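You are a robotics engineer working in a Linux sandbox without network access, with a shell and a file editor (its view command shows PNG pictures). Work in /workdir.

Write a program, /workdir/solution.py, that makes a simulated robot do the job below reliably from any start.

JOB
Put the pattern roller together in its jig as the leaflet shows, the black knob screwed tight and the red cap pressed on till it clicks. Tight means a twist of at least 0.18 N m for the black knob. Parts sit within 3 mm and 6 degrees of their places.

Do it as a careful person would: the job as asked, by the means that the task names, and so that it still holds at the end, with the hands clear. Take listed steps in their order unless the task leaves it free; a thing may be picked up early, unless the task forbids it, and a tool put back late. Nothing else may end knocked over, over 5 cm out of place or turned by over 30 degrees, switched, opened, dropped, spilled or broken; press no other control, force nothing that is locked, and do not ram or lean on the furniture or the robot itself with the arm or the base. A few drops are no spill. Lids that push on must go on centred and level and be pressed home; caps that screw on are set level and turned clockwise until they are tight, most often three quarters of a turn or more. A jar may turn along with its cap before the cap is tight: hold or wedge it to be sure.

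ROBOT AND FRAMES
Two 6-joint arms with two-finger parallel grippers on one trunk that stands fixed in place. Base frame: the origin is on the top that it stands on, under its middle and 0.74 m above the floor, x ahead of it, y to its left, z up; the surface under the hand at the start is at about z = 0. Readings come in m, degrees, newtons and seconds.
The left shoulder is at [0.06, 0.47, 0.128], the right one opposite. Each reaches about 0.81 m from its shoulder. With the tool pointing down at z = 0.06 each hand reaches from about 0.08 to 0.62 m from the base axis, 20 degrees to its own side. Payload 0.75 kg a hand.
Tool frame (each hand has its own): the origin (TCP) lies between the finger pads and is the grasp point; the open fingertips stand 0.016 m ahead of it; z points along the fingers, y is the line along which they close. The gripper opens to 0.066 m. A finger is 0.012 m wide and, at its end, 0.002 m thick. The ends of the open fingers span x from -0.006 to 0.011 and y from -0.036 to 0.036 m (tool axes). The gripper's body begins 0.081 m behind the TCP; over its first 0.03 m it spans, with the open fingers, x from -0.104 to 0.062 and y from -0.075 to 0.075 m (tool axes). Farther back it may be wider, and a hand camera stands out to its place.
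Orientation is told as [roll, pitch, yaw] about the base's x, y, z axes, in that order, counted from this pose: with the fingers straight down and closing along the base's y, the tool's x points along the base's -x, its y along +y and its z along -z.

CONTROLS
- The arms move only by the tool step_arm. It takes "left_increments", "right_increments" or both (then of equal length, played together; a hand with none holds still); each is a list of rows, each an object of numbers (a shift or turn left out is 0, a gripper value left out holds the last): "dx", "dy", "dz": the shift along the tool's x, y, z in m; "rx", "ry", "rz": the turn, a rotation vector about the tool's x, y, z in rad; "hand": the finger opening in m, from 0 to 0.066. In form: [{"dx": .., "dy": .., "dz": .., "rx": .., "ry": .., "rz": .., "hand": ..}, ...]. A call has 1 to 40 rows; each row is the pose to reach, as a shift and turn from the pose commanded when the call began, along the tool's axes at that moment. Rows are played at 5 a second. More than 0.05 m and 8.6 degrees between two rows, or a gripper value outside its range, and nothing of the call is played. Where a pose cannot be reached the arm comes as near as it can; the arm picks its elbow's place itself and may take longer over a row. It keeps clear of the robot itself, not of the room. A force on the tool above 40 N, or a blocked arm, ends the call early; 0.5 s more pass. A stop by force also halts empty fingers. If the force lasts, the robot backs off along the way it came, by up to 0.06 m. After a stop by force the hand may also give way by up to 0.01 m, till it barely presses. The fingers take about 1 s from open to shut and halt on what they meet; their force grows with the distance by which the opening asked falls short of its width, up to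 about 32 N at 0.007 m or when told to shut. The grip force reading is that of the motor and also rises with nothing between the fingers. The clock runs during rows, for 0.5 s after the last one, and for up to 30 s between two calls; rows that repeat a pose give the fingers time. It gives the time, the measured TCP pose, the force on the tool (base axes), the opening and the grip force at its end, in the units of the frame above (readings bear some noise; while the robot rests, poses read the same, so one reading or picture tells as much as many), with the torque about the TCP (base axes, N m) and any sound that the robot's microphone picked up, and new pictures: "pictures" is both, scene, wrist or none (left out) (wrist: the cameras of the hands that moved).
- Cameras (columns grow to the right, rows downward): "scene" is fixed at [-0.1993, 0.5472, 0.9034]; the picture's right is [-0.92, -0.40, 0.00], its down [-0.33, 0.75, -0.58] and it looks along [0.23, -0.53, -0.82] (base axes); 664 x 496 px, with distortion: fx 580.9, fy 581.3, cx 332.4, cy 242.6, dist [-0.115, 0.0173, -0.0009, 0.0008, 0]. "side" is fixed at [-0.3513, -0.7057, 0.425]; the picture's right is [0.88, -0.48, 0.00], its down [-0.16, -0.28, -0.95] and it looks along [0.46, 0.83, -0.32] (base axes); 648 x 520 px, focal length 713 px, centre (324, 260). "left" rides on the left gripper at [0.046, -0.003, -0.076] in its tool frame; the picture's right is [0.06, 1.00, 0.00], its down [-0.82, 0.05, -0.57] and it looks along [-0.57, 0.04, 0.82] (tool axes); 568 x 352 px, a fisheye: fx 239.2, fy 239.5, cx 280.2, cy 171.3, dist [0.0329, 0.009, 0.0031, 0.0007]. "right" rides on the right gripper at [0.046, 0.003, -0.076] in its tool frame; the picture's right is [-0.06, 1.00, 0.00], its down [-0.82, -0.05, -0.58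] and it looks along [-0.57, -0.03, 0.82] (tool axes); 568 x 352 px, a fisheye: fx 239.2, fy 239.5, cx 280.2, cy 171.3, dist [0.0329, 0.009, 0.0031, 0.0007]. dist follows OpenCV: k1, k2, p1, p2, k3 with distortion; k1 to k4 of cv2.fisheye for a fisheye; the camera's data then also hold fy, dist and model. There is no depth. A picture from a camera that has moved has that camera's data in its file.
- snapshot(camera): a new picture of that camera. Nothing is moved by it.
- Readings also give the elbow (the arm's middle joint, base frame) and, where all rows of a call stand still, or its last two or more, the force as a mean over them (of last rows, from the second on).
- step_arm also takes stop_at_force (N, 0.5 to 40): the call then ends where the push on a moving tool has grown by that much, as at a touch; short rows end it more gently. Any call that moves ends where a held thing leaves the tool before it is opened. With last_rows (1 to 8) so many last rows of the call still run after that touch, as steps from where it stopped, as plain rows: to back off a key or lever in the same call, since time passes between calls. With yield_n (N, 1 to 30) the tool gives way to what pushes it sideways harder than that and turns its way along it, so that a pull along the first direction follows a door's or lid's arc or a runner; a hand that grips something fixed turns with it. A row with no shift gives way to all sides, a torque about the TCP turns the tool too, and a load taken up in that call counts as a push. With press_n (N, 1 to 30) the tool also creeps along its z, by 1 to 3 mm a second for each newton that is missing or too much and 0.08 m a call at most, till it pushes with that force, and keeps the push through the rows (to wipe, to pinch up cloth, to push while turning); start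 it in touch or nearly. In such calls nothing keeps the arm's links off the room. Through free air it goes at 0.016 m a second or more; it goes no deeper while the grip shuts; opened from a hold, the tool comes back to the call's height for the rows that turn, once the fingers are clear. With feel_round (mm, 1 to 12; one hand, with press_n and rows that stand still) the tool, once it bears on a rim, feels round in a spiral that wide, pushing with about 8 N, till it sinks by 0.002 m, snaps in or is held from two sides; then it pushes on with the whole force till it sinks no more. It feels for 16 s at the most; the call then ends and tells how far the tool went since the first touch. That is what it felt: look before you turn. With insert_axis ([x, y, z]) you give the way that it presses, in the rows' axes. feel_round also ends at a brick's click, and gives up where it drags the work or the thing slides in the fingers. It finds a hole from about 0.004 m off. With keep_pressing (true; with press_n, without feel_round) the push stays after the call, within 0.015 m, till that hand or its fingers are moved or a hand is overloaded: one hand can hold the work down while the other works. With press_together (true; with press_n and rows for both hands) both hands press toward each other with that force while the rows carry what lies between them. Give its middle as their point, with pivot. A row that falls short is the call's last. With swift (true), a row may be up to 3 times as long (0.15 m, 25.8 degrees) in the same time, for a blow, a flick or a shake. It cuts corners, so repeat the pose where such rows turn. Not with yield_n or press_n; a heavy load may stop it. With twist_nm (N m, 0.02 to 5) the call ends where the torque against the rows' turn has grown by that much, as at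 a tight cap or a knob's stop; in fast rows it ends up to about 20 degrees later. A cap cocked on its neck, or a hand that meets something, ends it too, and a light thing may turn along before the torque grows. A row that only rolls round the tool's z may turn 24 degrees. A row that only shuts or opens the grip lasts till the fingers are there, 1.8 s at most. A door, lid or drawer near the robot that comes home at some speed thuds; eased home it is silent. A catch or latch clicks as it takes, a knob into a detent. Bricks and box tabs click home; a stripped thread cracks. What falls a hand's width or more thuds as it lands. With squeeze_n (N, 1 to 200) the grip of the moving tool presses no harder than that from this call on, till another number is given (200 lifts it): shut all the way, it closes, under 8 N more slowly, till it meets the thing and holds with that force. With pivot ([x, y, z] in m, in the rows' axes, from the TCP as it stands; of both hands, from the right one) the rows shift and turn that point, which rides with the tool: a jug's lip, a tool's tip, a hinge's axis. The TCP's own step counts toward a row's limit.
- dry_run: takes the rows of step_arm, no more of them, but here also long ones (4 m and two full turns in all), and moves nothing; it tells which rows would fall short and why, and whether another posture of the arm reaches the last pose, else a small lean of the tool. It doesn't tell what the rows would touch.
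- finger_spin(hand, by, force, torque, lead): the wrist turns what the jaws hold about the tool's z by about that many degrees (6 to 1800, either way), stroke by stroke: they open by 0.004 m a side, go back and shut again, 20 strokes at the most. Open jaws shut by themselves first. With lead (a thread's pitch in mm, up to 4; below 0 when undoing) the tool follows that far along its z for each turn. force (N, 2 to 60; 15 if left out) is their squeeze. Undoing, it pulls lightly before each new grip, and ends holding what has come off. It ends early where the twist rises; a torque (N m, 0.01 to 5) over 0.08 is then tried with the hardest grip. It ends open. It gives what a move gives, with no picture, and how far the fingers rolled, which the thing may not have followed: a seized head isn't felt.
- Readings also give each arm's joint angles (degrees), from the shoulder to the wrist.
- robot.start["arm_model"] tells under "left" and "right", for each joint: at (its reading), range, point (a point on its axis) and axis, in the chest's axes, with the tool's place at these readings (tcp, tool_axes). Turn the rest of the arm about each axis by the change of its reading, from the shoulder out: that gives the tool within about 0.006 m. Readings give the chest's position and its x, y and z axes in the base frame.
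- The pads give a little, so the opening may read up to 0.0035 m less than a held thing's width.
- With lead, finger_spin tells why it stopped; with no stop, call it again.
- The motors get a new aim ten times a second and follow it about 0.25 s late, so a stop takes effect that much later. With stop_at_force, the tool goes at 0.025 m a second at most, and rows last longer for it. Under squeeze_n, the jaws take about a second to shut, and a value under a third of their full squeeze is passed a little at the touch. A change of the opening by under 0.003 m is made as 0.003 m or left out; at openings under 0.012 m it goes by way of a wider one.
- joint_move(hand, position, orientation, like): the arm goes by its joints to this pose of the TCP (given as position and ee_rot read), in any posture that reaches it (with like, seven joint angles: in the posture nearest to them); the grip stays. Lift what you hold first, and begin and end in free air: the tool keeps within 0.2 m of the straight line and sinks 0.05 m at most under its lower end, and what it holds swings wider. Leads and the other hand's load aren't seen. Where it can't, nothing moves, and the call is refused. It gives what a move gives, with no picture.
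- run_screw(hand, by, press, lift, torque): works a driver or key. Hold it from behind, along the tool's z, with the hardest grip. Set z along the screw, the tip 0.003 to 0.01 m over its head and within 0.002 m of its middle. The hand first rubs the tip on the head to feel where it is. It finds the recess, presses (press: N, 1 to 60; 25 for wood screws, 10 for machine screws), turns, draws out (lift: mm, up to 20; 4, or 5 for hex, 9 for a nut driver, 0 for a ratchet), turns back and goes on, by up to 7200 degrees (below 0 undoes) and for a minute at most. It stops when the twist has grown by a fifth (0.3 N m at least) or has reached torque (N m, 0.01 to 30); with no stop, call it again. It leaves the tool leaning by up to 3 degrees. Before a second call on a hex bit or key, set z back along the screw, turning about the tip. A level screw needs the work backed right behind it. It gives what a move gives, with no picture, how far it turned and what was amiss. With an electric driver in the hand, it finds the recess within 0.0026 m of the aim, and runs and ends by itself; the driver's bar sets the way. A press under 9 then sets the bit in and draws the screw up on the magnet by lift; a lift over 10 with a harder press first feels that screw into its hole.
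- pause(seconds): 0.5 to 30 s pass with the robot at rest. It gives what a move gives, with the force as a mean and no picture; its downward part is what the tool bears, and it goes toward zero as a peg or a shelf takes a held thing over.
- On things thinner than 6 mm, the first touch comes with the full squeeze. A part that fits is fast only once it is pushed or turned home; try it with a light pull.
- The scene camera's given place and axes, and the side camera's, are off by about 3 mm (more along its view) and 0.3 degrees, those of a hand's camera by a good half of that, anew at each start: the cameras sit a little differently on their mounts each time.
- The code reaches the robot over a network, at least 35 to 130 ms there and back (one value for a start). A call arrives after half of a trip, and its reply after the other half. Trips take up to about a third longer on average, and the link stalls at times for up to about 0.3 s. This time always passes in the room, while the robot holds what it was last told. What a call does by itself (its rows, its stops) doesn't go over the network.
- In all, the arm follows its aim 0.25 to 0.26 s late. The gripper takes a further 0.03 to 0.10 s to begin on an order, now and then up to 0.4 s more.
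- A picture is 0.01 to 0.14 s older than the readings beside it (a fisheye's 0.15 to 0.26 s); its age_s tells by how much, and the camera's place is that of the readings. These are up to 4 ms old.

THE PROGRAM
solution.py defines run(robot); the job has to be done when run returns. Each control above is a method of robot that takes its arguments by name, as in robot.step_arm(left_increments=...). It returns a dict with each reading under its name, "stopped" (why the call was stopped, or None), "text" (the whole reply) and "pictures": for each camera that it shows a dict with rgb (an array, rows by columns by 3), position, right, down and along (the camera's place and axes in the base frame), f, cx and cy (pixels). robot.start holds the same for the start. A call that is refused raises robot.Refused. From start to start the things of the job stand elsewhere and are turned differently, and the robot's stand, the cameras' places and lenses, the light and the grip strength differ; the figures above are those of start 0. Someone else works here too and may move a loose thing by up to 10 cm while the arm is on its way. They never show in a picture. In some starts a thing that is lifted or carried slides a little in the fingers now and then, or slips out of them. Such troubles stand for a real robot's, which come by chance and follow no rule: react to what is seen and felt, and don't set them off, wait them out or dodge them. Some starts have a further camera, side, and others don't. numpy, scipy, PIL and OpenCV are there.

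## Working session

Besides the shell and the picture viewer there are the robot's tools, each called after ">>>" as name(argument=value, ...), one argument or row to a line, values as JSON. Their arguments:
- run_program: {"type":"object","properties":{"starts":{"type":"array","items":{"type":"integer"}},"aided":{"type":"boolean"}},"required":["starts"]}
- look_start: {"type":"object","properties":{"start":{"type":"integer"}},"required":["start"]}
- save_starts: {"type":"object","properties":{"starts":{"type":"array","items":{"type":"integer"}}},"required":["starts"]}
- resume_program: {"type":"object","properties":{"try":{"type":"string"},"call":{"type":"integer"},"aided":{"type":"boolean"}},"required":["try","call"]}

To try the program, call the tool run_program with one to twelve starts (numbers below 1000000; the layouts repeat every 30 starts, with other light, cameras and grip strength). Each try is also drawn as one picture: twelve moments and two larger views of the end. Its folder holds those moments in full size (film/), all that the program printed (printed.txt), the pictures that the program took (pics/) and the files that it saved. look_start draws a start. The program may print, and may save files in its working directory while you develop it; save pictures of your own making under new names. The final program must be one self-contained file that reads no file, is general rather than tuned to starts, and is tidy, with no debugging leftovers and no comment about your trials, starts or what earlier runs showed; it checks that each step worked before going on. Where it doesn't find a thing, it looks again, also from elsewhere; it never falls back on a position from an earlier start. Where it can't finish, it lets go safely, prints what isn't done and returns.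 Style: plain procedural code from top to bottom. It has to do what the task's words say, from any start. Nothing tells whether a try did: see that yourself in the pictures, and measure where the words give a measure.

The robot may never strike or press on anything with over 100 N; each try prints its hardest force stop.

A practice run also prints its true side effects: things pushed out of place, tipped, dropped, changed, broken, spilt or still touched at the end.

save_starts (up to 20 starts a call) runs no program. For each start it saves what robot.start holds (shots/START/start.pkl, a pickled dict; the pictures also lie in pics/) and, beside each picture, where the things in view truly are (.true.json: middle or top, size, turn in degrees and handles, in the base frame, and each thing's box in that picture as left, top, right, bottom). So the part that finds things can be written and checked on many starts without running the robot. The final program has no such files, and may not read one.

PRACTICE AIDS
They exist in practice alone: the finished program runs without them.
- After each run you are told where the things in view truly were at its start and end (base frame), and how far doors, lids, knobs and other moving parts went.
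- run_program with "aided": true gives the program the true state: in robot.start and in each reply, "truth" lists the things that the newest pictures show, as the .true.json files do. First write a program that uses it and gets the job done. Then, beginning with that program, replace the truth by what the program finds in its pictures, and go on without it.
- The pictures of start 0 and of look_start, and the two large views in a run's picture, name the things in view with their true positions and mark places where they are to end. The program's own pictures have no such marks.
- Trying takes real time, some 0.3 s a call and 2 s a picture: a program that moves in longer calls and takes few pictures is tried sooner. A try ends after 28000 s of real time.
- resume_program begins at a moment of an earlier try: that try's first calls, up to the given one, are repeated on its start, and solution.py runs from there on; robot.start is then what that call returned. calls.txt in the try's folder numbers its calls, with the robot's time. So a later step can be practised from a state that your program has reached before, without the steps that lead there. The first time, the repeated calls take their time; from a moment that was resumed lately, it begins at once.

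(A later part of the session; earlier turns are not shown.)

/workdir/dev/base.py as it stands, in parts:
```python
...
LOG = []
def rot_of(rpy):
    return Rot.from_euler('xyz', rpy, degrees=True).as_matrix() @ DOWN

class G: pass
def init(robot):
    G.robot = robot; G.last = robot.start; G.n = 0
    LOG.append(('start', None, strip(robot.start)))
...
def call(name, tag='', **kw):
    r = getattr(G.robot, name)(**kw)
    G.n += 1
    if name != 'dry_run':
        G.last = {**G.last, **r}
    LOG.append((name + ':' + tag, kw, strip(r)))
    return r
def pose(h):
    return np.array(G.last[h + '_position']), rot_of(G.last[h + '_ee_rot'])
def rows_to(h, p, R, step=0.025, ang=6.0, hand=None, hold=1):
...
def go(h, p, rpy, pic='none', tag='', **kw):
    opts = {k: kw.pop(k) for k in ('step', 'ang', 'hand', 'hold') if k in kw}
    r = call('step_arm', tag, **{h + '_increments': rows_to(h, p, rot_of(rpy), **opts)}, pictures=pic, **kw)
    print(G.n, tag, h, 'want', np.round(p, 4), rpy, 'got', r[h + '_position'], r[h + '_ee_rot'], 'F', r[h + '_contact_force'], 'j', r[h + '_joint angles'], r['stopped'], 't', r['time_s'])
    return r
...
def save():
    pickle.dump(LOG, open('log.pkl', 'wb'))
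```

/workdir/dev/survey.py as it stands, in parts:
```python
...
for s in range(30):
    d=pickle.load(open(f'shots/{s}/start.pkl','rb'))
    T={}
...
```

View /workdir/dev/a.png

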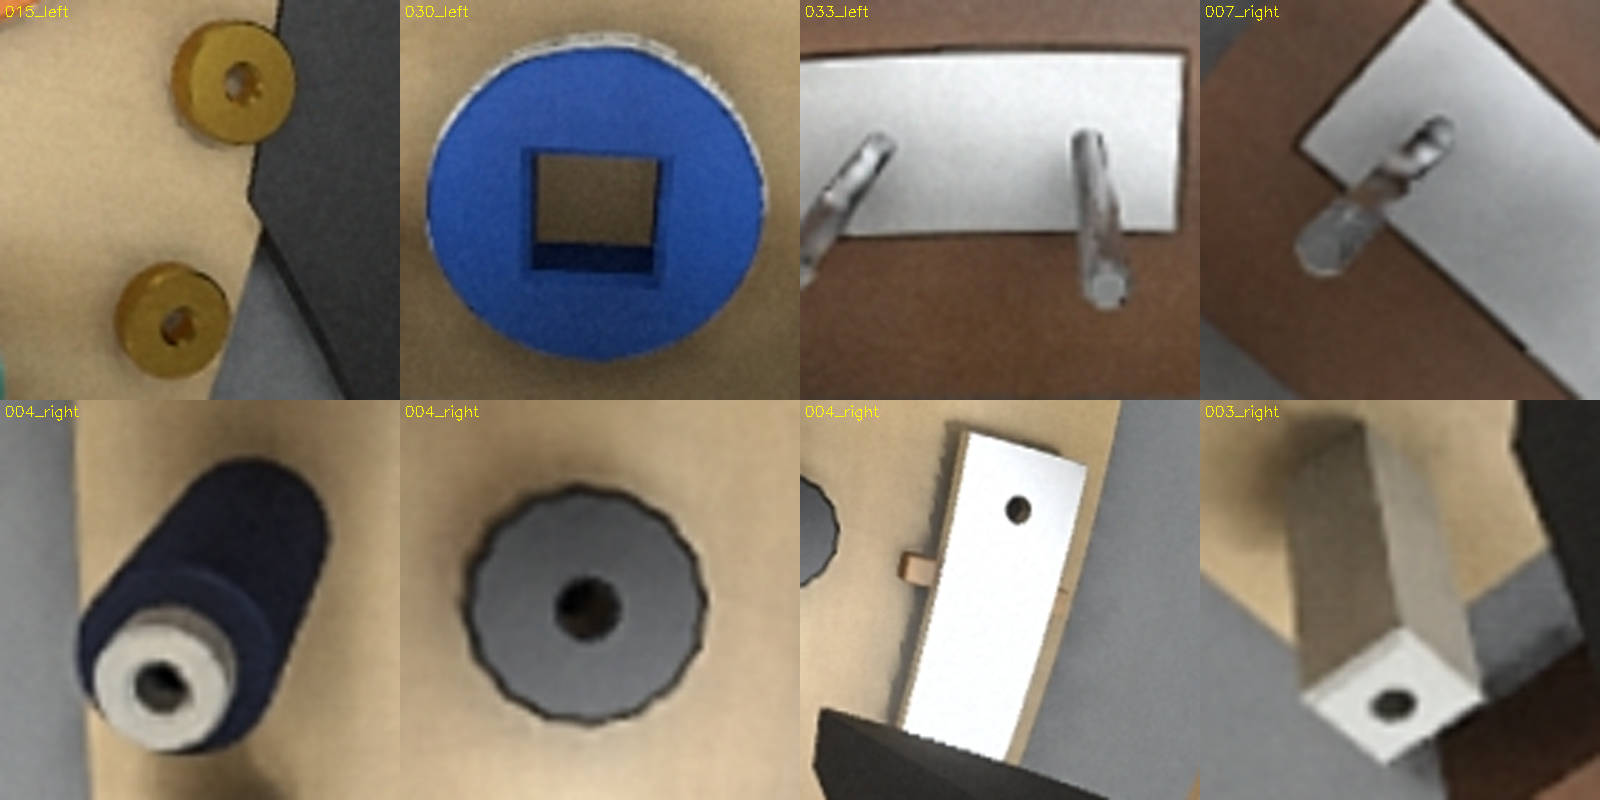

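View /workdir/dev/b.png

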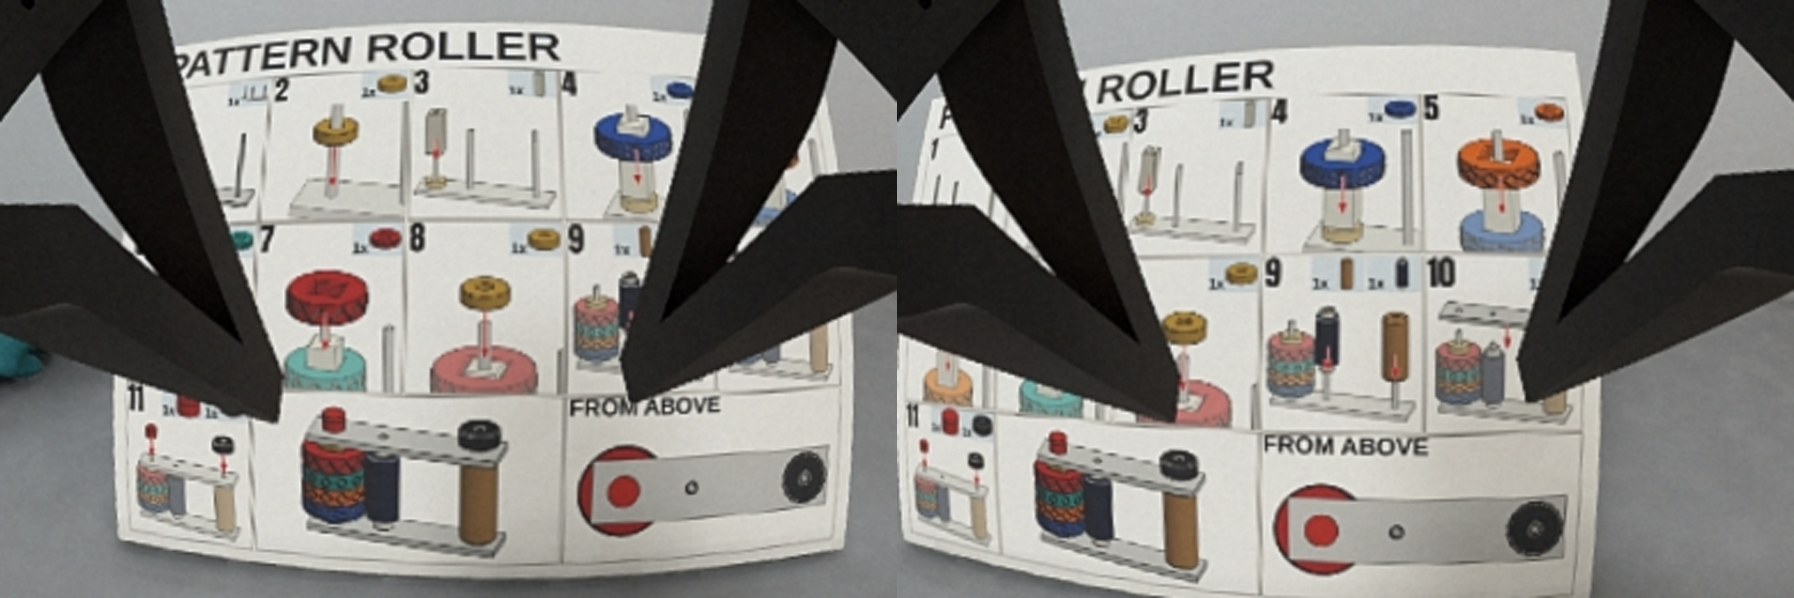

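```bash
cd /workdir; cat > dev/cam.py <<'E'
import numpy as np, cv2, pickle, json
def cam_R(p): return np.stack([p['right'],p['down'],p['along']],1)
def proj_c(p, X):
    X=np.asarray(X,float)
    if p.get('model')=='fisheye':
        r=np.hypot(X[...,0],X[...,1])+1e-12; th=np.arctan2(r,X[...,2]); k=p['dist']; t2=th*th
        s=th*(1+t2*(k[0]+t2*(k[1]+t2*(k[2]+t2*k[3]))))/r
        x,y=X[...,0]*s,X[...,1]*s
    else:
        x,y=X[...,0]/X[...,2],X[...,1]/X[...,2]
        if 'dist' in p:
            k=p['dist']; r2=x*x+y*y; s=1+r2*(k[0]+r2*(k[1]+r2*k[4]))
            x,y=x*s+2*k[2]*x*y+k[3]*(r2+2*x*x), y*s+k[2]*(r2+2*y*y)+2*k[3]*x*y
    return np.stack([p['f']*x+p['cx'],p.get('fy',p['f'])*y+p['cy']],-1)
def proj(p,X): return proj_c(p,(np.asarray(X)-p['position'])@cam_R(p))
E
cat > dev/leaf.py <<'E'
import sys; sys.path.insert(0,'dev')
from cam import *
ims=[]
for s in range(30):
    d=pickle.load(open(f'shots/{s}/start.pkl','rb'))
    t=[t for t in json.load(open(f'shots/{s}/pics/000_scene.true.json'))['things'] if 'leaflet' in t['name']][0]
    a=np.radians(t['yaw']); ex=np.array([np.cos(a),np.sin(a),0]); ey=np.array([-np.sin(a),np.cos(a),0]); c=np.array(t['centre'])
    u,v=np.meshgrid(np.linspace(-.21,.21,300),np.linspace(1,0,210))
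    X=np.array([c[0],c[1],0])+u[...,None]*ex+(-0.0965+0.125*v)[...,None]*ey+v[...,None]*np.array([0,0,.265])
    best=None
    for cam in ('scene','right','left'):
        p=d['pictures'][cam]; uv=proj(p,X).astype(np.float32)
        im=cv2.remap(p['rgb'][:,:,::-1],uv[...,0],uv[...,1],cv2.INTER_CUBIC)
        sc=(im[:140,:].max(2)>90).mean()
        if best is None or sc>best[0]: best=(sc,im)
    im=best[1].copy(); cv2.putText(im,str(s),(2,14),0,0.5,(0,255,255)); ims.append(im)
cv2.imwrite('dev/a.png',np.vstack([np.hstack(ims[i:i+6]) for i in range(0,30,6)]))
for s in (0,1,2,3,8):
    d=pickle.load(open(f'shots/{s}/start.pkl','rb'))
    for h in ('left','right'):
        p=d['pictures'][h]; print(s,h,p['f'],p['fy'],p['cx'],p['cy'],p['dist'],p['rgb'].shape)
        from base import rot_of
        R=rot_of(d[h+'_ee_rot']); print('   ',np.round(R.T@(p['position']-d[h+'_position']),4),np.round(R.T@cam_R(p),3).T.tolist())
E
python3 dev/leaf.py
```

```text
0 left 239.2 239.5 280.2 171.3 [0.0329 0.009  0.0031 0.0007] (352, 568, 3)
    [ 0.0461 -0.0033 -0.0751] [[0.058, 0.998, -0.001], [-0.817, 0.047, -0.574], [-0.573, 0.035, 0.819]]
0 right 239.2 239.5 280.2 171.3 [0.0329 0.009  0.0031 0.0007] (352, 568, 3)
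    [ 0.0457  0.0026 -0.0765] [[-0.061, 0.998, -0.0], [-0.817, -0.05, -0.575], [-0.574, -0.035, 0.818]]
1 left 239.2 239.5 280.2 171.3 [0.0329 0.009  0.0031 0.0007] (352, 568, 3)
    [ 0.0467 -0.0028 -0.075 ] [[0.06, 0.998, 0.0], [-0.817, 0.049, -0.575], [-0.574, 0.034, 0.818]]
1 right 239.2 239.5 280.2 171.3 [0.0329 0.009  0.0031 0.0007] (352, 568, 3)
    [ 0.0471  0.002  -0.0769] [[-0.06, 0.998, -0.0], [-0.817, -0.049, -0.574], [-0.573, -0.034, 0.819]]
2 left 239.2 239.5 280.2 171.3 [0.0329 0.009  0.0031 0.0007] (352, 568, 3)
    [ 0.0462 -0.0026 -0.0746] [[0.06, 0.998, -0.001], [-0.818, 0.049, -0.574], [-0.573, 0.036, 0.819]]
2 right 239.2 239.5 280.2 171.3 [0.0329 0.009  0.0031 0.0007] (352, 568, 3)
    [ 0.0474  0.0037 -0.077 ] [[-0.059, 0.998, -0.0], [-0.818, -0.049, -0.574], [-0.573, -0.034, 0.819]]
3 left 239.2 239.5 280.2 171.3 [0.0329 0.009  0.0031 0.0007] (352, 568, 3)
    [ 0.0465 -0.0026 -0.0747] [[0.06, 0.998, -0.0], [-0.816, 0.049, -0.576], [-0.575, 0.035, 0.817]]
3 right 239.2 239.5 280.2 171.3 [0.0329 0.009  0.0031 0.0007] (352, 568, 3)
    [ 0.0474  0.0036 -0.0769] [[-0.06, 0.998, -0.0], [-0.817, -0.05, -0.575], [-0.574, -0.034, 0.818]]
8 left 239.2 239.5 280.2 171.3 [0.0329 0.009  0.0031 0.0007] (352, 568, 3)
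    [ 0.0466 -0.0028 -0.0747] [[0.058, 0.998, -0.001], [-0.817, 0.047, -0.575], [-0.574, 0.034, 0.818]]
8 right 239.2 239.5 280.2 171.3 [0.0329 0.009  0.0031 0.0007] (352, 568, 3)
    [ 0.0474  0.0027 -0.077 ] [[-0.06, 0.998, -0.001], [-0.817, -0.05, -0.574], [-0.573, -0.034, 0.819]]
```

View /workdir/dev/a.png

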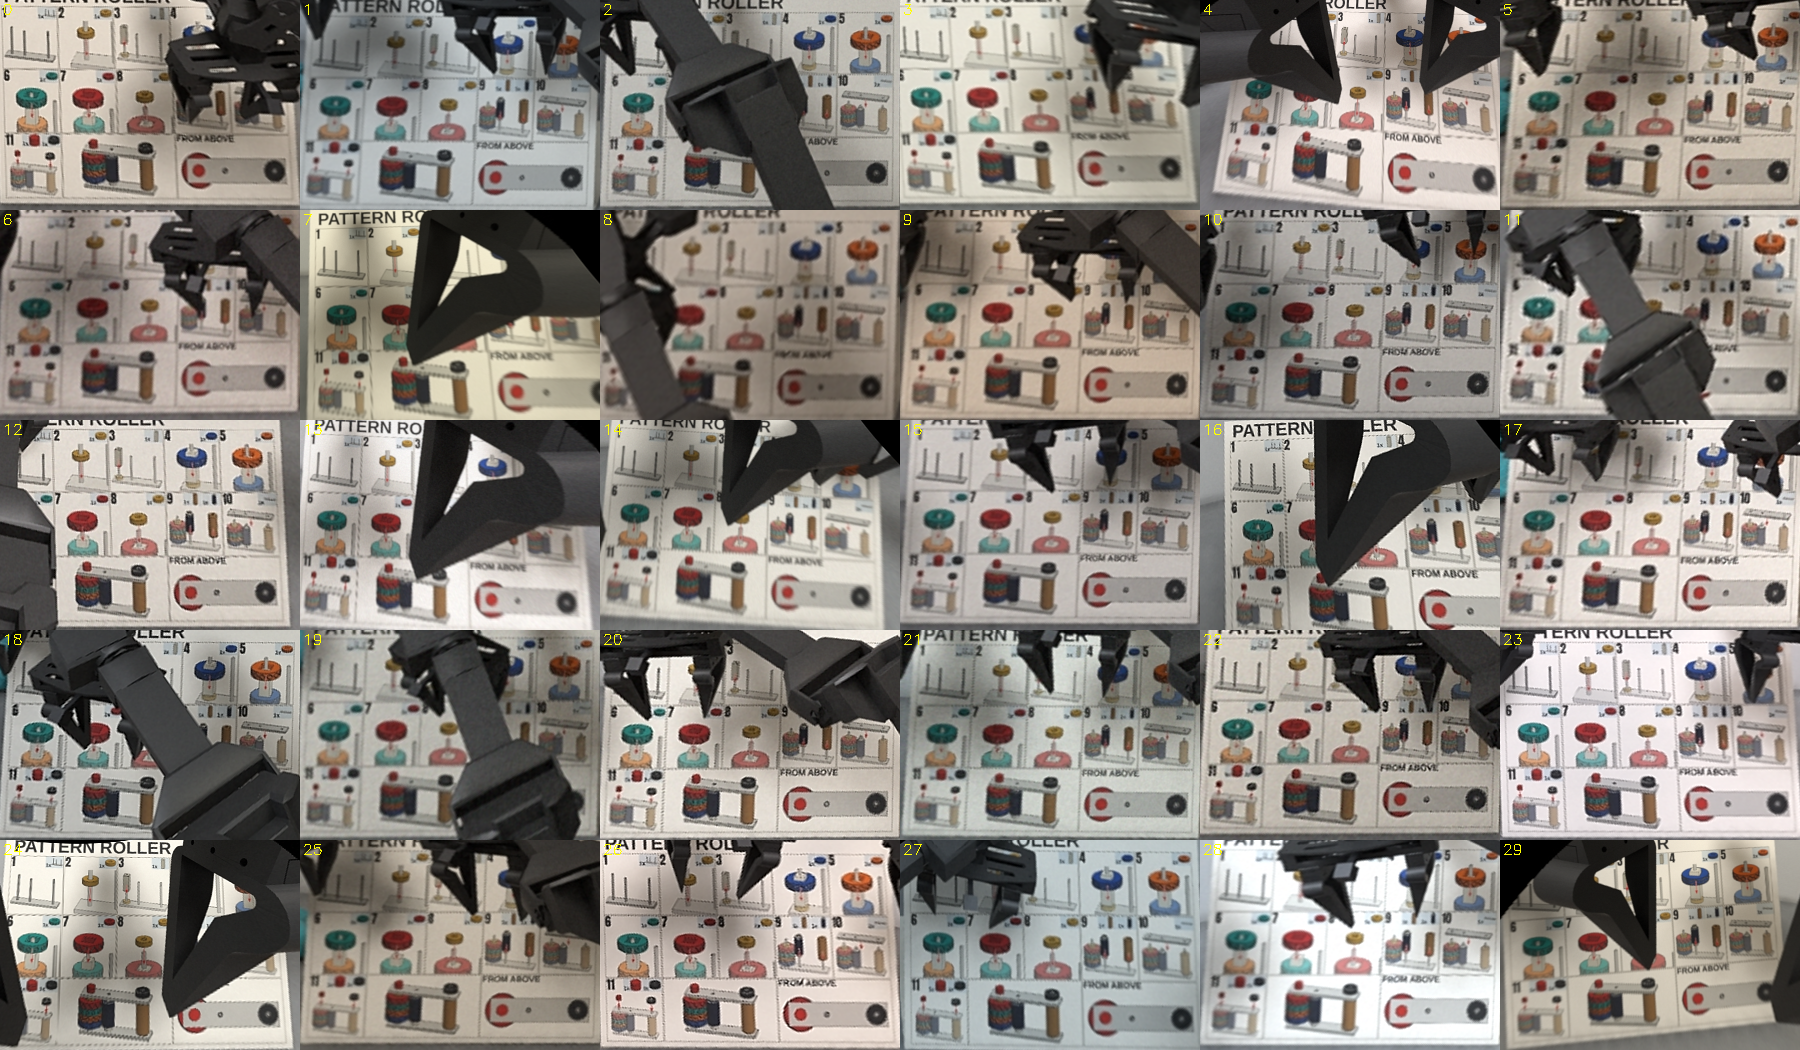

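```bash
cd /workdir; cat > dev/fing.py <<'E'
import sys; sys.path.insert(0,'dev')
from cam import *
from base import rot_of
ims=[]
for h in ('left','right'):
    A=[];M=[]
    for s in range(30):
        d=pickle.load(open(f'shots/{s}/start.pkl','rb')); p=d['pictures'][h]
        g=p['rgb'].max(2); A.append(g)
        R=rot_of(d[h+'_ee_rot']); M.append(R.T@(p['position']-d[h+'_position']))
        m=(g<62).astype(np.uint8); m=cv2.morphologyEx(m,cv2.MORPH_OPEN,np.ones((3,3)))
        n,l=cv2.connectedComponents(m)
        o=[]
        for seed,x0,x1 in (((170,180),185,230),((400,180),335,380)):
            mm=(l==l[seed[1],seed[0]])[100:150,x0:x1]; ys,xs=np.nonzero(mm)
            if len(ys): y=ys.min(); o.append((int(xs[ys==y].mean()+x0),int(y+100)))
        if s<12: print(h,s,np.round(M[-1]*1000,1),o, np.round(proj(p,np.array(d[h+'_position'])+R@np.array([0.006,-0.033,0.016])),1))
    print(np.mean(M,0),np.std(M,0))
    ims.append(cv2.resize((np.mean(np.array(A)<62,0)*255).astype(np.uint8),None,fx=1.6,fy=1.6))
cv2.imwrite('dev/a.png',np.hstack(ims))
E
python3 dev/fing.py
```

```text
left 0 [ 46.1  -3.3 -75.1] [(195, 114), (357, 122)] [204.2 121.6]
left 1 [ 46.7  -2.8 -75. ] [(196, 118), (357, 126)] [203.2 122.7]
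left 2 [ 46.2  -2.6 -74.6] [(201, 116), (358, 125)] [202.1 122.2]
left 3 [ 46.5  -2.6 -74.7] [(198, 114), (361, 123)] [202.2 122.1]
left 4 [ 46.2  -2.8 -74.8] [(200, 117), (359, 126)] [203.1 121.8]
left 5 [ 46.7  -2.9 -75.1] [(200, 115), (362, 125)] [203.  122.5]
left 6 [ 46.7  -3.  -75.1] [(195, 112), (360, 120)] [204.  122.8]
left 7 [ 46.2  -2.9 -74.8] [(199, 115), (362, 125)] [203.1 121.6]
left 8 [ 46.6  -2.8 -74.7] [(200, 118), (362, 127)] [202.8 122.9]
left 9 [ 46.4  -2.8 -74.9] [(201, 118), (362, 127)] [203.1 122. ]
left 10 [ 46.4  -2.7 -75.2] [(199, 117), (364, 126)] [202.9 121.6]
left 11 [ 46.5  -2.9 -74.8] [(197, 117), (359, 126)] [203.5 122.3]
[ 0.04640829 -0.00281807 -0.07490417] [0.00021655 0.00018061 0.0002358 ]
right 0 [ 45.7   2.6 -76.5] [(201, 127), (359, 119)] [204.  127.5]
right 1 [ 47.1   2.  -76.9] [(197, 121), (364, 111)] [206.  130.2]
right 2 [ 47.4   3.7 -77. ] [(204, 124), (363, 115)] [202.4 131. ]
right 3 [ 47.4   3.6 -76.9] [(202, 121), (357, 112)] [202.8 130.7]
right 4 [ 46.1   3.2 -76.8] [(199, 130), (354, 122)] [203.  128.1]
right 5 [ 46.9   1.9 -76.5] [(192, 126), (355, 116)] [205.3 129.5]
right 6 [ 47.1   2.3 -76.8] [(200, 129), (358, 121)] [205.8 130.2]
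right 7 [ 45.6   2.7 -76.8] [(196, 126), (356, 117)] [203.5 126.7]
right 8 [ 47.4   2.7 -77. ] [(197, 120), (358, 111)] [204.5 130.7]
right 9 [ 45.6   2.5 -76.8] [(201, 128), (359, 119)] [204.4 127. ]
right 10 [ 46.9   3.4 -76.8] [(198, 123), (359, 114)] [203.1 129.2]
right 11 [ 45.5   2.9 -76.8] [(192, 125), (356, 115)] [203.4 126.8]
[ 0.04646087  0.00276814 -0.07679428] [0.00066681 0.00058345 0.00017467]
```

View /workdir/dev/a.png

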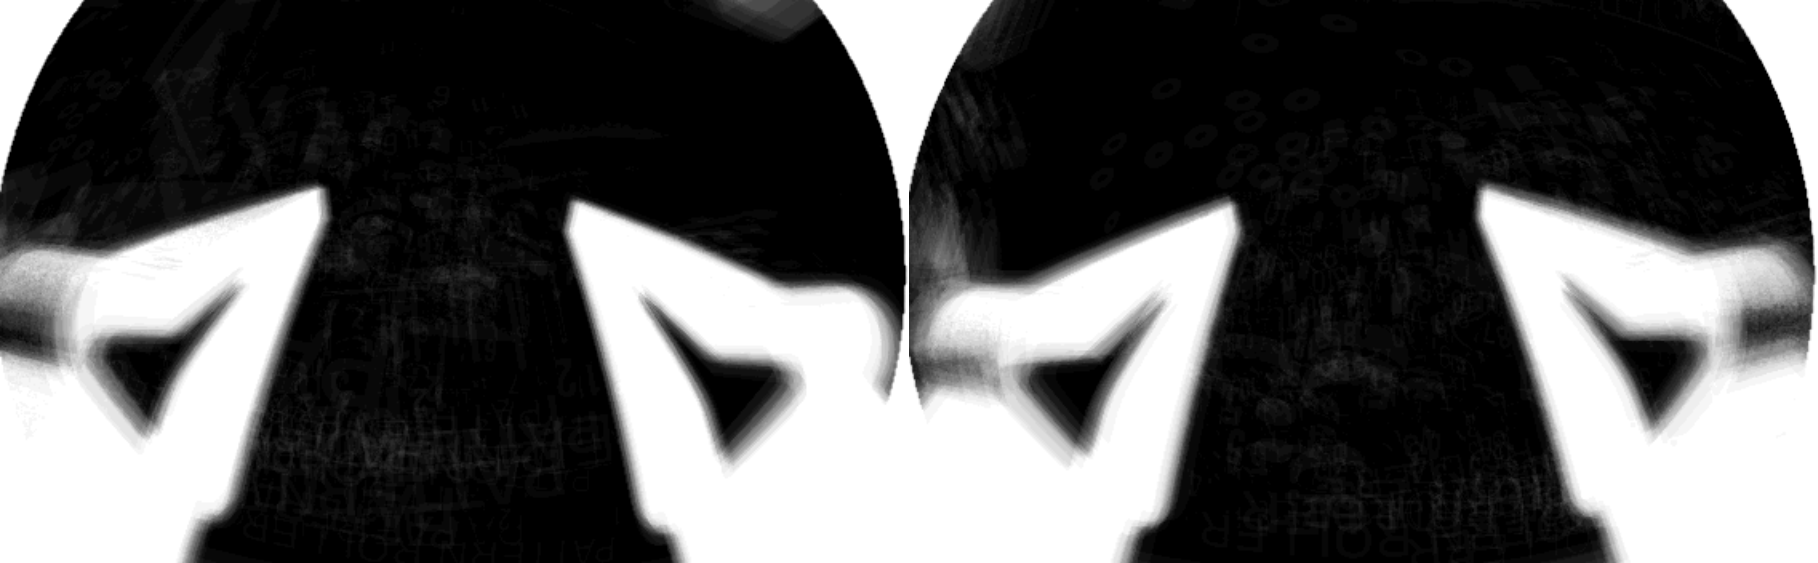

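```bash
cd /workdir; cat >> dev/base.py <<'E'
CMD = {}
def cgo(h, p, rpy, pic='none', tag='', step=0.025, ang=6.0, hand=None, hold=1, show=True, **kw):
    if h not in CMD: CMD[h] = pose(h)
    p0, R0 = CMD[h]; R = rot_of(rpy) if np.ndim(rpy) == 1 else rpy; p = np.array(p, float)
    d = R0.T @ (p - p0); w = Rot.from_matrix(R0.T @ R).as_rotvec()
    n = int(max(1, np.ceil(np.linalg.norm(d) / step), np.ceil(np.degrees(np.linalg.norm(w)) / ang)))
    rows = []
    for i in list(range(1, n + 1)) + [n] * hold:
        r = dict(zip(('dx', 'dy', 'dz', 'rx', 'ry', 'rz'), map(float, np.r_[d, w] * i / n)))
        if hand is not None: r['hand'] = hand
        rows.append(r)
    r = call('step_arm', tag, **{h + '_increments': rows}, pictures=pic, **kw)
    CMD[h] = (p, R); LOG[-1][2]['cmd'] = (h, p, R)
    q, Q = pose(h)
    if show: print(G.n, tag, h, 'cmd', np.round(p, 4), 'err', np.round((q - p) * 1000, 1), np.round(np.degrees(Rot.from_matrix(Q @ R.T).as_rotvec()), 1), 'F', r[h + '_contact_force'], 'gap', r[h + '_finger_gap'], r['stopped'], 't', r['time_s'])
    return r
E
cat > dev/e2.py <<'E'
def ok(h, p, rpy):
    r = call('dry_run', **{h + '_increments': rows_to(h, p, rot_of(rpy), step=0.05, ang=20, hold=0)})
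    t = r['text']
    return 'ok' if 'fall short' not in t else ('B' if 'body' in t else 'J' if 'joint' in t else 'R') + t.split('short by ')[1][2:5]
def run(robot):
    init(robot)
    try:
        cgo('right', [0.15, -0.21, 0.22], [0, 0, 90])
        cgo('left', [0.15, 0.27, 0.22], [0, 0, -90])
        for g in (0.066, 0.056, 0.046, 0.036, 0.026, 0.016, 0.0):
            call('step_arm', 'gap', left_increments=[{'hand': g}] * 4, right_increments=[{'hand': g}] * 4, pictures='wrist')
            print(g, G.last['left_finger_gap'], G.last['right_finger_gap'], G.last['left_finger_force'])
        call('step_arm', 'gap', left_increments=[{'hand': .066}] * 4, right_increments=[{'hand': .066}] * 4)
        cgo('left', [0.10, 0.27, 0.08], [0, 25, -90], 'both')
        print(call('dry_run', left_increments=[{'dx': 0.001}]))
        for p in ([0.067, 0.365, 0.021], [0.10, 0.365, 0.021], [0.15, 0.358, 0.021], [0.05, 0.305, 0.028]):
            for yaw in (-120, -90, -60):
                print(p, yaw, [(t, ok('left', p, [0, t, yaw])) for t in (0, 10, 20, 30, 40, 50)])
        cgo('left', [0.125, 0.2, 0.2], [0, 0, -90])
        for z in (0.15, 0.17, 0.19):
            print('right', z, [(t, ok('right', [0.125, 0.087, z], [0, t, 90])) for t in (0, -5, -10, -15, -20, -30)])
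        for y in (-0.03, 0.03):
            print('right', y, [(t, ok('right', [0.125, y, 0.2], [0, t, 90])) for t in (0, -5, -10, -15, -20, -30)])
        for h, sg in (('left', -1), ('right', 1)):
            c = np.array([0.125, 0.087 if h == 'left' else 0.0, 0.15])
            for dp, rpy in (([0, 0, 0], [0, 0, 0]), ([0.03, 0, 0], [0, 0, 0]), ([0, 0, 0], [0, 0, 0]), ([-0.02, 0, 0], [0, 0, 0]), ([0, 0, 0], [0, 0, 0]),
                            ([0, 0.03, 0], [0, 0, 0]), ([0, 0, 0], [0, 0, 0]), ([0, -0.03, 0], [0, 0, 0]), ([0, 0, 0], [0, 0, 0]),
                            ([0, 0, 0.04], [0, 0, 0]), ([0, 0, 0], [0, 0, 0]), ([0, 0, 0], [0, 25, 0]), ([0, 0, 0], [0, 0, 0]), ([0, 0, 0], [0, -20, 0]), ([0, 0, 0], [0, 0, 0]),
                            ([0, 0, 0], [0, 0, 30]), ([0, 0, 0], [0, 0, 0]), ([0, 0, 0], [0, 0, -30]), ([0, 0, 0], [0, 0, 0]), ([0, 0, 0], [12, 0, 0]), ([0, 0, 0], [0, 0, 0]), ([0, 0, 0], [-12, 0, 0]), ([0, 0, 0], [0, 0, 0])):
                cgo(h, c + dp, np.array(rpy) + [0, 0, 90 * sg], 'wrist', 'jig', hold=2)
            for ax in range(3):
                p = c.copy()
                for st in [1] * 6 + [-1] * 9 + [1] * 3:
                    p[ax] += st * 0.001
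                    cgo(h, p, [0, 0, 90 * sg], 'none', 'small', hold=1)
            cgo(h, [0.15, -0.25 * sg, 0.2], [0, 0, 90 * sg], 'wrist')
    finally:
        save()
E
cat dev/base.py dev/e2.py > solution.py
```

```text
(no output)
```

>>> run_program(
  starts=[0],
  aided=true,
)

```text
start 0: the program ran to its end; ended at 211 s after 271 calls; force stops 0; side effects: none; picture: runs/005_start0/film.png
truly, at the start (base frame, m): blue wave ring middle [0.139, 0.207, 0.015], turned -95.0 degrees; orange diamond ring middle [0.051, 0.3, 0.015], turned -83.0 degrees; teal bubble ring middle [0.146, 0.292, 0.015], turned -71.0 degrees; red zigzag ring middle [0.044, 0.215, 0.015], turned -59.0 degrees; brass collar middle [0.079, 0.359, 0.012], turned 85.0 degrees; brass collar middle [0.129, 0.355, 0.012], turned 85.0 degrees; square core middle [0.145, -0.128, 0.036], turned -92.0 degrees; ink roller middle [0.143, -0.193, 0.044], turned -92.0 degrees; wooden grip middle [0.141, -0.258, 0.044], turned -92.0 degrees; side plate middle [0.019, -0.189, 0.019], turned -92.0 degrees; black knob middle [0.082, -0.231, 0.017], turned 88.0 degrees; red axle cap middle [0.084, -0.151, 0.016], turned 88.0 degrees; pattern roller leaflet middle [0.406, 0.001, 0.133], turned -92.0 degrees; roller frame middle [0.125, 0.03, 0.072], turned -90.0 degrees; roller jig middle [0.125, 0.03, 0.015], turned -90.0 degrees; teal t-shirt middle [0.509, 0.553, 0.03], its own corners (two of the hem, then the upper outer ends) [[0.543, 0.542, 0.002], [0.534, 0.484, 0.002], [0.553, 0.521, 0.023], [0.474, 0.553, 0.002]], the middle of its top edge [0.476, 0.49, 0.003], 21% lying open
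truly, at the end (base frame, m): blue wave ring middle [0.139, 0.207, 0.015], turned -95.0 degrees; orange diamond ring middle [0.051, 0.3, 0.015], turned -83.0 degrees; teal bubble ring middle [0.146, 0.292, 0.015], turned -71.0 degrees; red zigzag ring middle [0.044, 0.215, 0.015], turned -59.0 degrees; brass collar middle [0.079, 0.359, 0.012], turned 85.0 degrees; brass collar middle [0.129, 0.355, 0.012], turned 85.0 degrees; square core middle [0.145, -0.128, 0.036], turned -92.0 degrees; ink roller middle [0.143, -0.193, 0.044], turned -92.0 degrees; wooden grip middle [0.141, -0.258, 0.044], turned -92.0 degrees; side plate middle [0.019, -0.189, 0.019], turned -92.0 degrees; black knob middle [0.082, -0.231, 0.017], turned 88.0 degrees; red axle cap middle [0.084, -0.151, 0.016], turned 88.0 degrees; ring board middle [0.094, 0.274, 0.004], turned -95.0 degrees; roller parts board middle [0.081, -0.191, 0.011], turned -92.0 degrees; large blue pan middle [0.197, -0.432, 0.008], turned -88.0 degrees; roller frame middle [0.125, 0.03, 0.072], turned -90.0 degrees
 cmd [ 0.125 -0.001  0.15 ] err [-0.1 -1.4 -5.8] [-0.9 -0.5 -0.1] F [0.0, 1.0, -1.6] gap 0.066 None t 189.3
252 small right cmd [0.125 0.    0.15 ] err [-0.3 -2.6 -5.4] [-0.9 -0.5 -0.1] F [-0.1, -2.2, -2.9] gap 0.066 None t 190.3
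253 small right cmd [0.125 0.    0.151] err [-0.2 -2.6 -5.1] [-0.9 -0.5 -0.1] F [-0.5, -2.6, -2.8] gap 0.066 None t 191.3
254 small right cmd [0.125 0.    0.152] err [-0.2 -2.5 -5.8] [-0.9 -0.5 -0.1] F [-0.9, -3.2, -2.9] gap 0.066 None t 192.2
255 small right cmd [0.125 0.    0.153] err [-0.1 -1.9 -5.2] [-0.8 -0.6 -0.1] F [-0.4, -2.9, -2.1] gap 0.066 None t 193.2
256 small right cmd [0.125 0.    0.154] err [-0.1 -1.7 -4.9] [-0.7 -0.6 -0.1] F [-0.7, -3.1, -2.3] gap 0.066 None t 194.1
257 small right cmd [0.125 0.    0.155] err [-0.1 -1.6 -5. ] [-0.7 -0.6 -0.1] F [0.1, -4.0, -2.0] gap 0.066 None t 195.1
258 small right cmd [0.125 0.    0.156] err [ 0.1 -1.8 -5.1] [-0.8 -0.6 -0.1] F [0.4, -3.2, -2.2] gap 0.066 None t 196.0
259 small right cmd [0.125 0.    0.155] err [ 0.1 -1.6 -3.7] [-0.7 -0.6 -0.1] F [-0.4, -2.3, -1.7] gap 0.066 None t 197.0
260 small right cmd [0.125 0.    0.154] err [ 0.2 -1.4 -2.6] [-0.7 -0.6 -0.1] F [0.7, -1.2, -0.5] gap 0.066 None t 197.9
261 small right cmd [0.125 0.    0.153] err [ 0.2 -0.6 -1.2] [-0.4 -0.6 -0.1] F [-0.3, 2.3, 0.1] gap 0.066 None t 198.9
262 small right cmd [0.125 0.    0.152] err [ 0.2  0.3 -1. ] [-0.2 -0.6 -0.1] F [1.9, 5.1, 2.0] gap 0.066 None t 199.9
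263 small right cmd [0.125 0.    0.151] err [ 0.2  0.2 -0.1] [-0.2 -0.6 -0.1] F [0.7, 4.1, 2.1] gap 0.066 None t 200.8
264 small right cmd [0.125 0.    0.15 ] err [0.2 0.8 0.4] [-0.  -0.7 -0.1] F [0.4, 2.8, 1.5] gap 0.066 None t 201.8
265 small right cmd [0.125 0.    0.149] err [ 0.2  0.2 -0.6] [-0.1 -0.6 -0.1] F [0.2, 1.7, 0.8] gap 0.066 None t 202.7
266 small right cmd [0.125 0.    0.148] err [0.2 0.5 0.2] [-0.  -0.7 -0.1] F [0.8, 3.2, 0.8] gap 0.066 None t 203.7
267 small right cmd [0.125 0.    0.147] err [0.  0.1 0.1] [-0.1 -0.6 -0.1] F [1.0, 3.9, 1.6] gap 0.066 None t 204.8
268 small right cmd [0.125 0.    0.148] err [ 0.  0. -1.] [-0.1 -0.6 -0.1] F [0.6, 4.1, 2.0] gap 0.066 None t 205.8
269 small right cmd [0.125 0.    0.149] err [ 0.1 -0.9 -2. ] [-0.3 -0.6 -0.1] F [0.5, 0.1, -0.6] gap 0.066 None t 206.7
270 small right cmd [0.125 0.    0.15 ] err [ 0.1 -1.5 -2.7] [-0.5 -0.6 -0.1] F [-0.3, -3.1, -1.3] gap 0.066 None t 207.7
271  right cmd [ 0.15 -0.25  0.2 ] err [-0.4  0.8  0.6] [ 0.5 -0.6 -0.1] F [0.2, 4.2, 1.7] gap 0.066 None t 210.6
```

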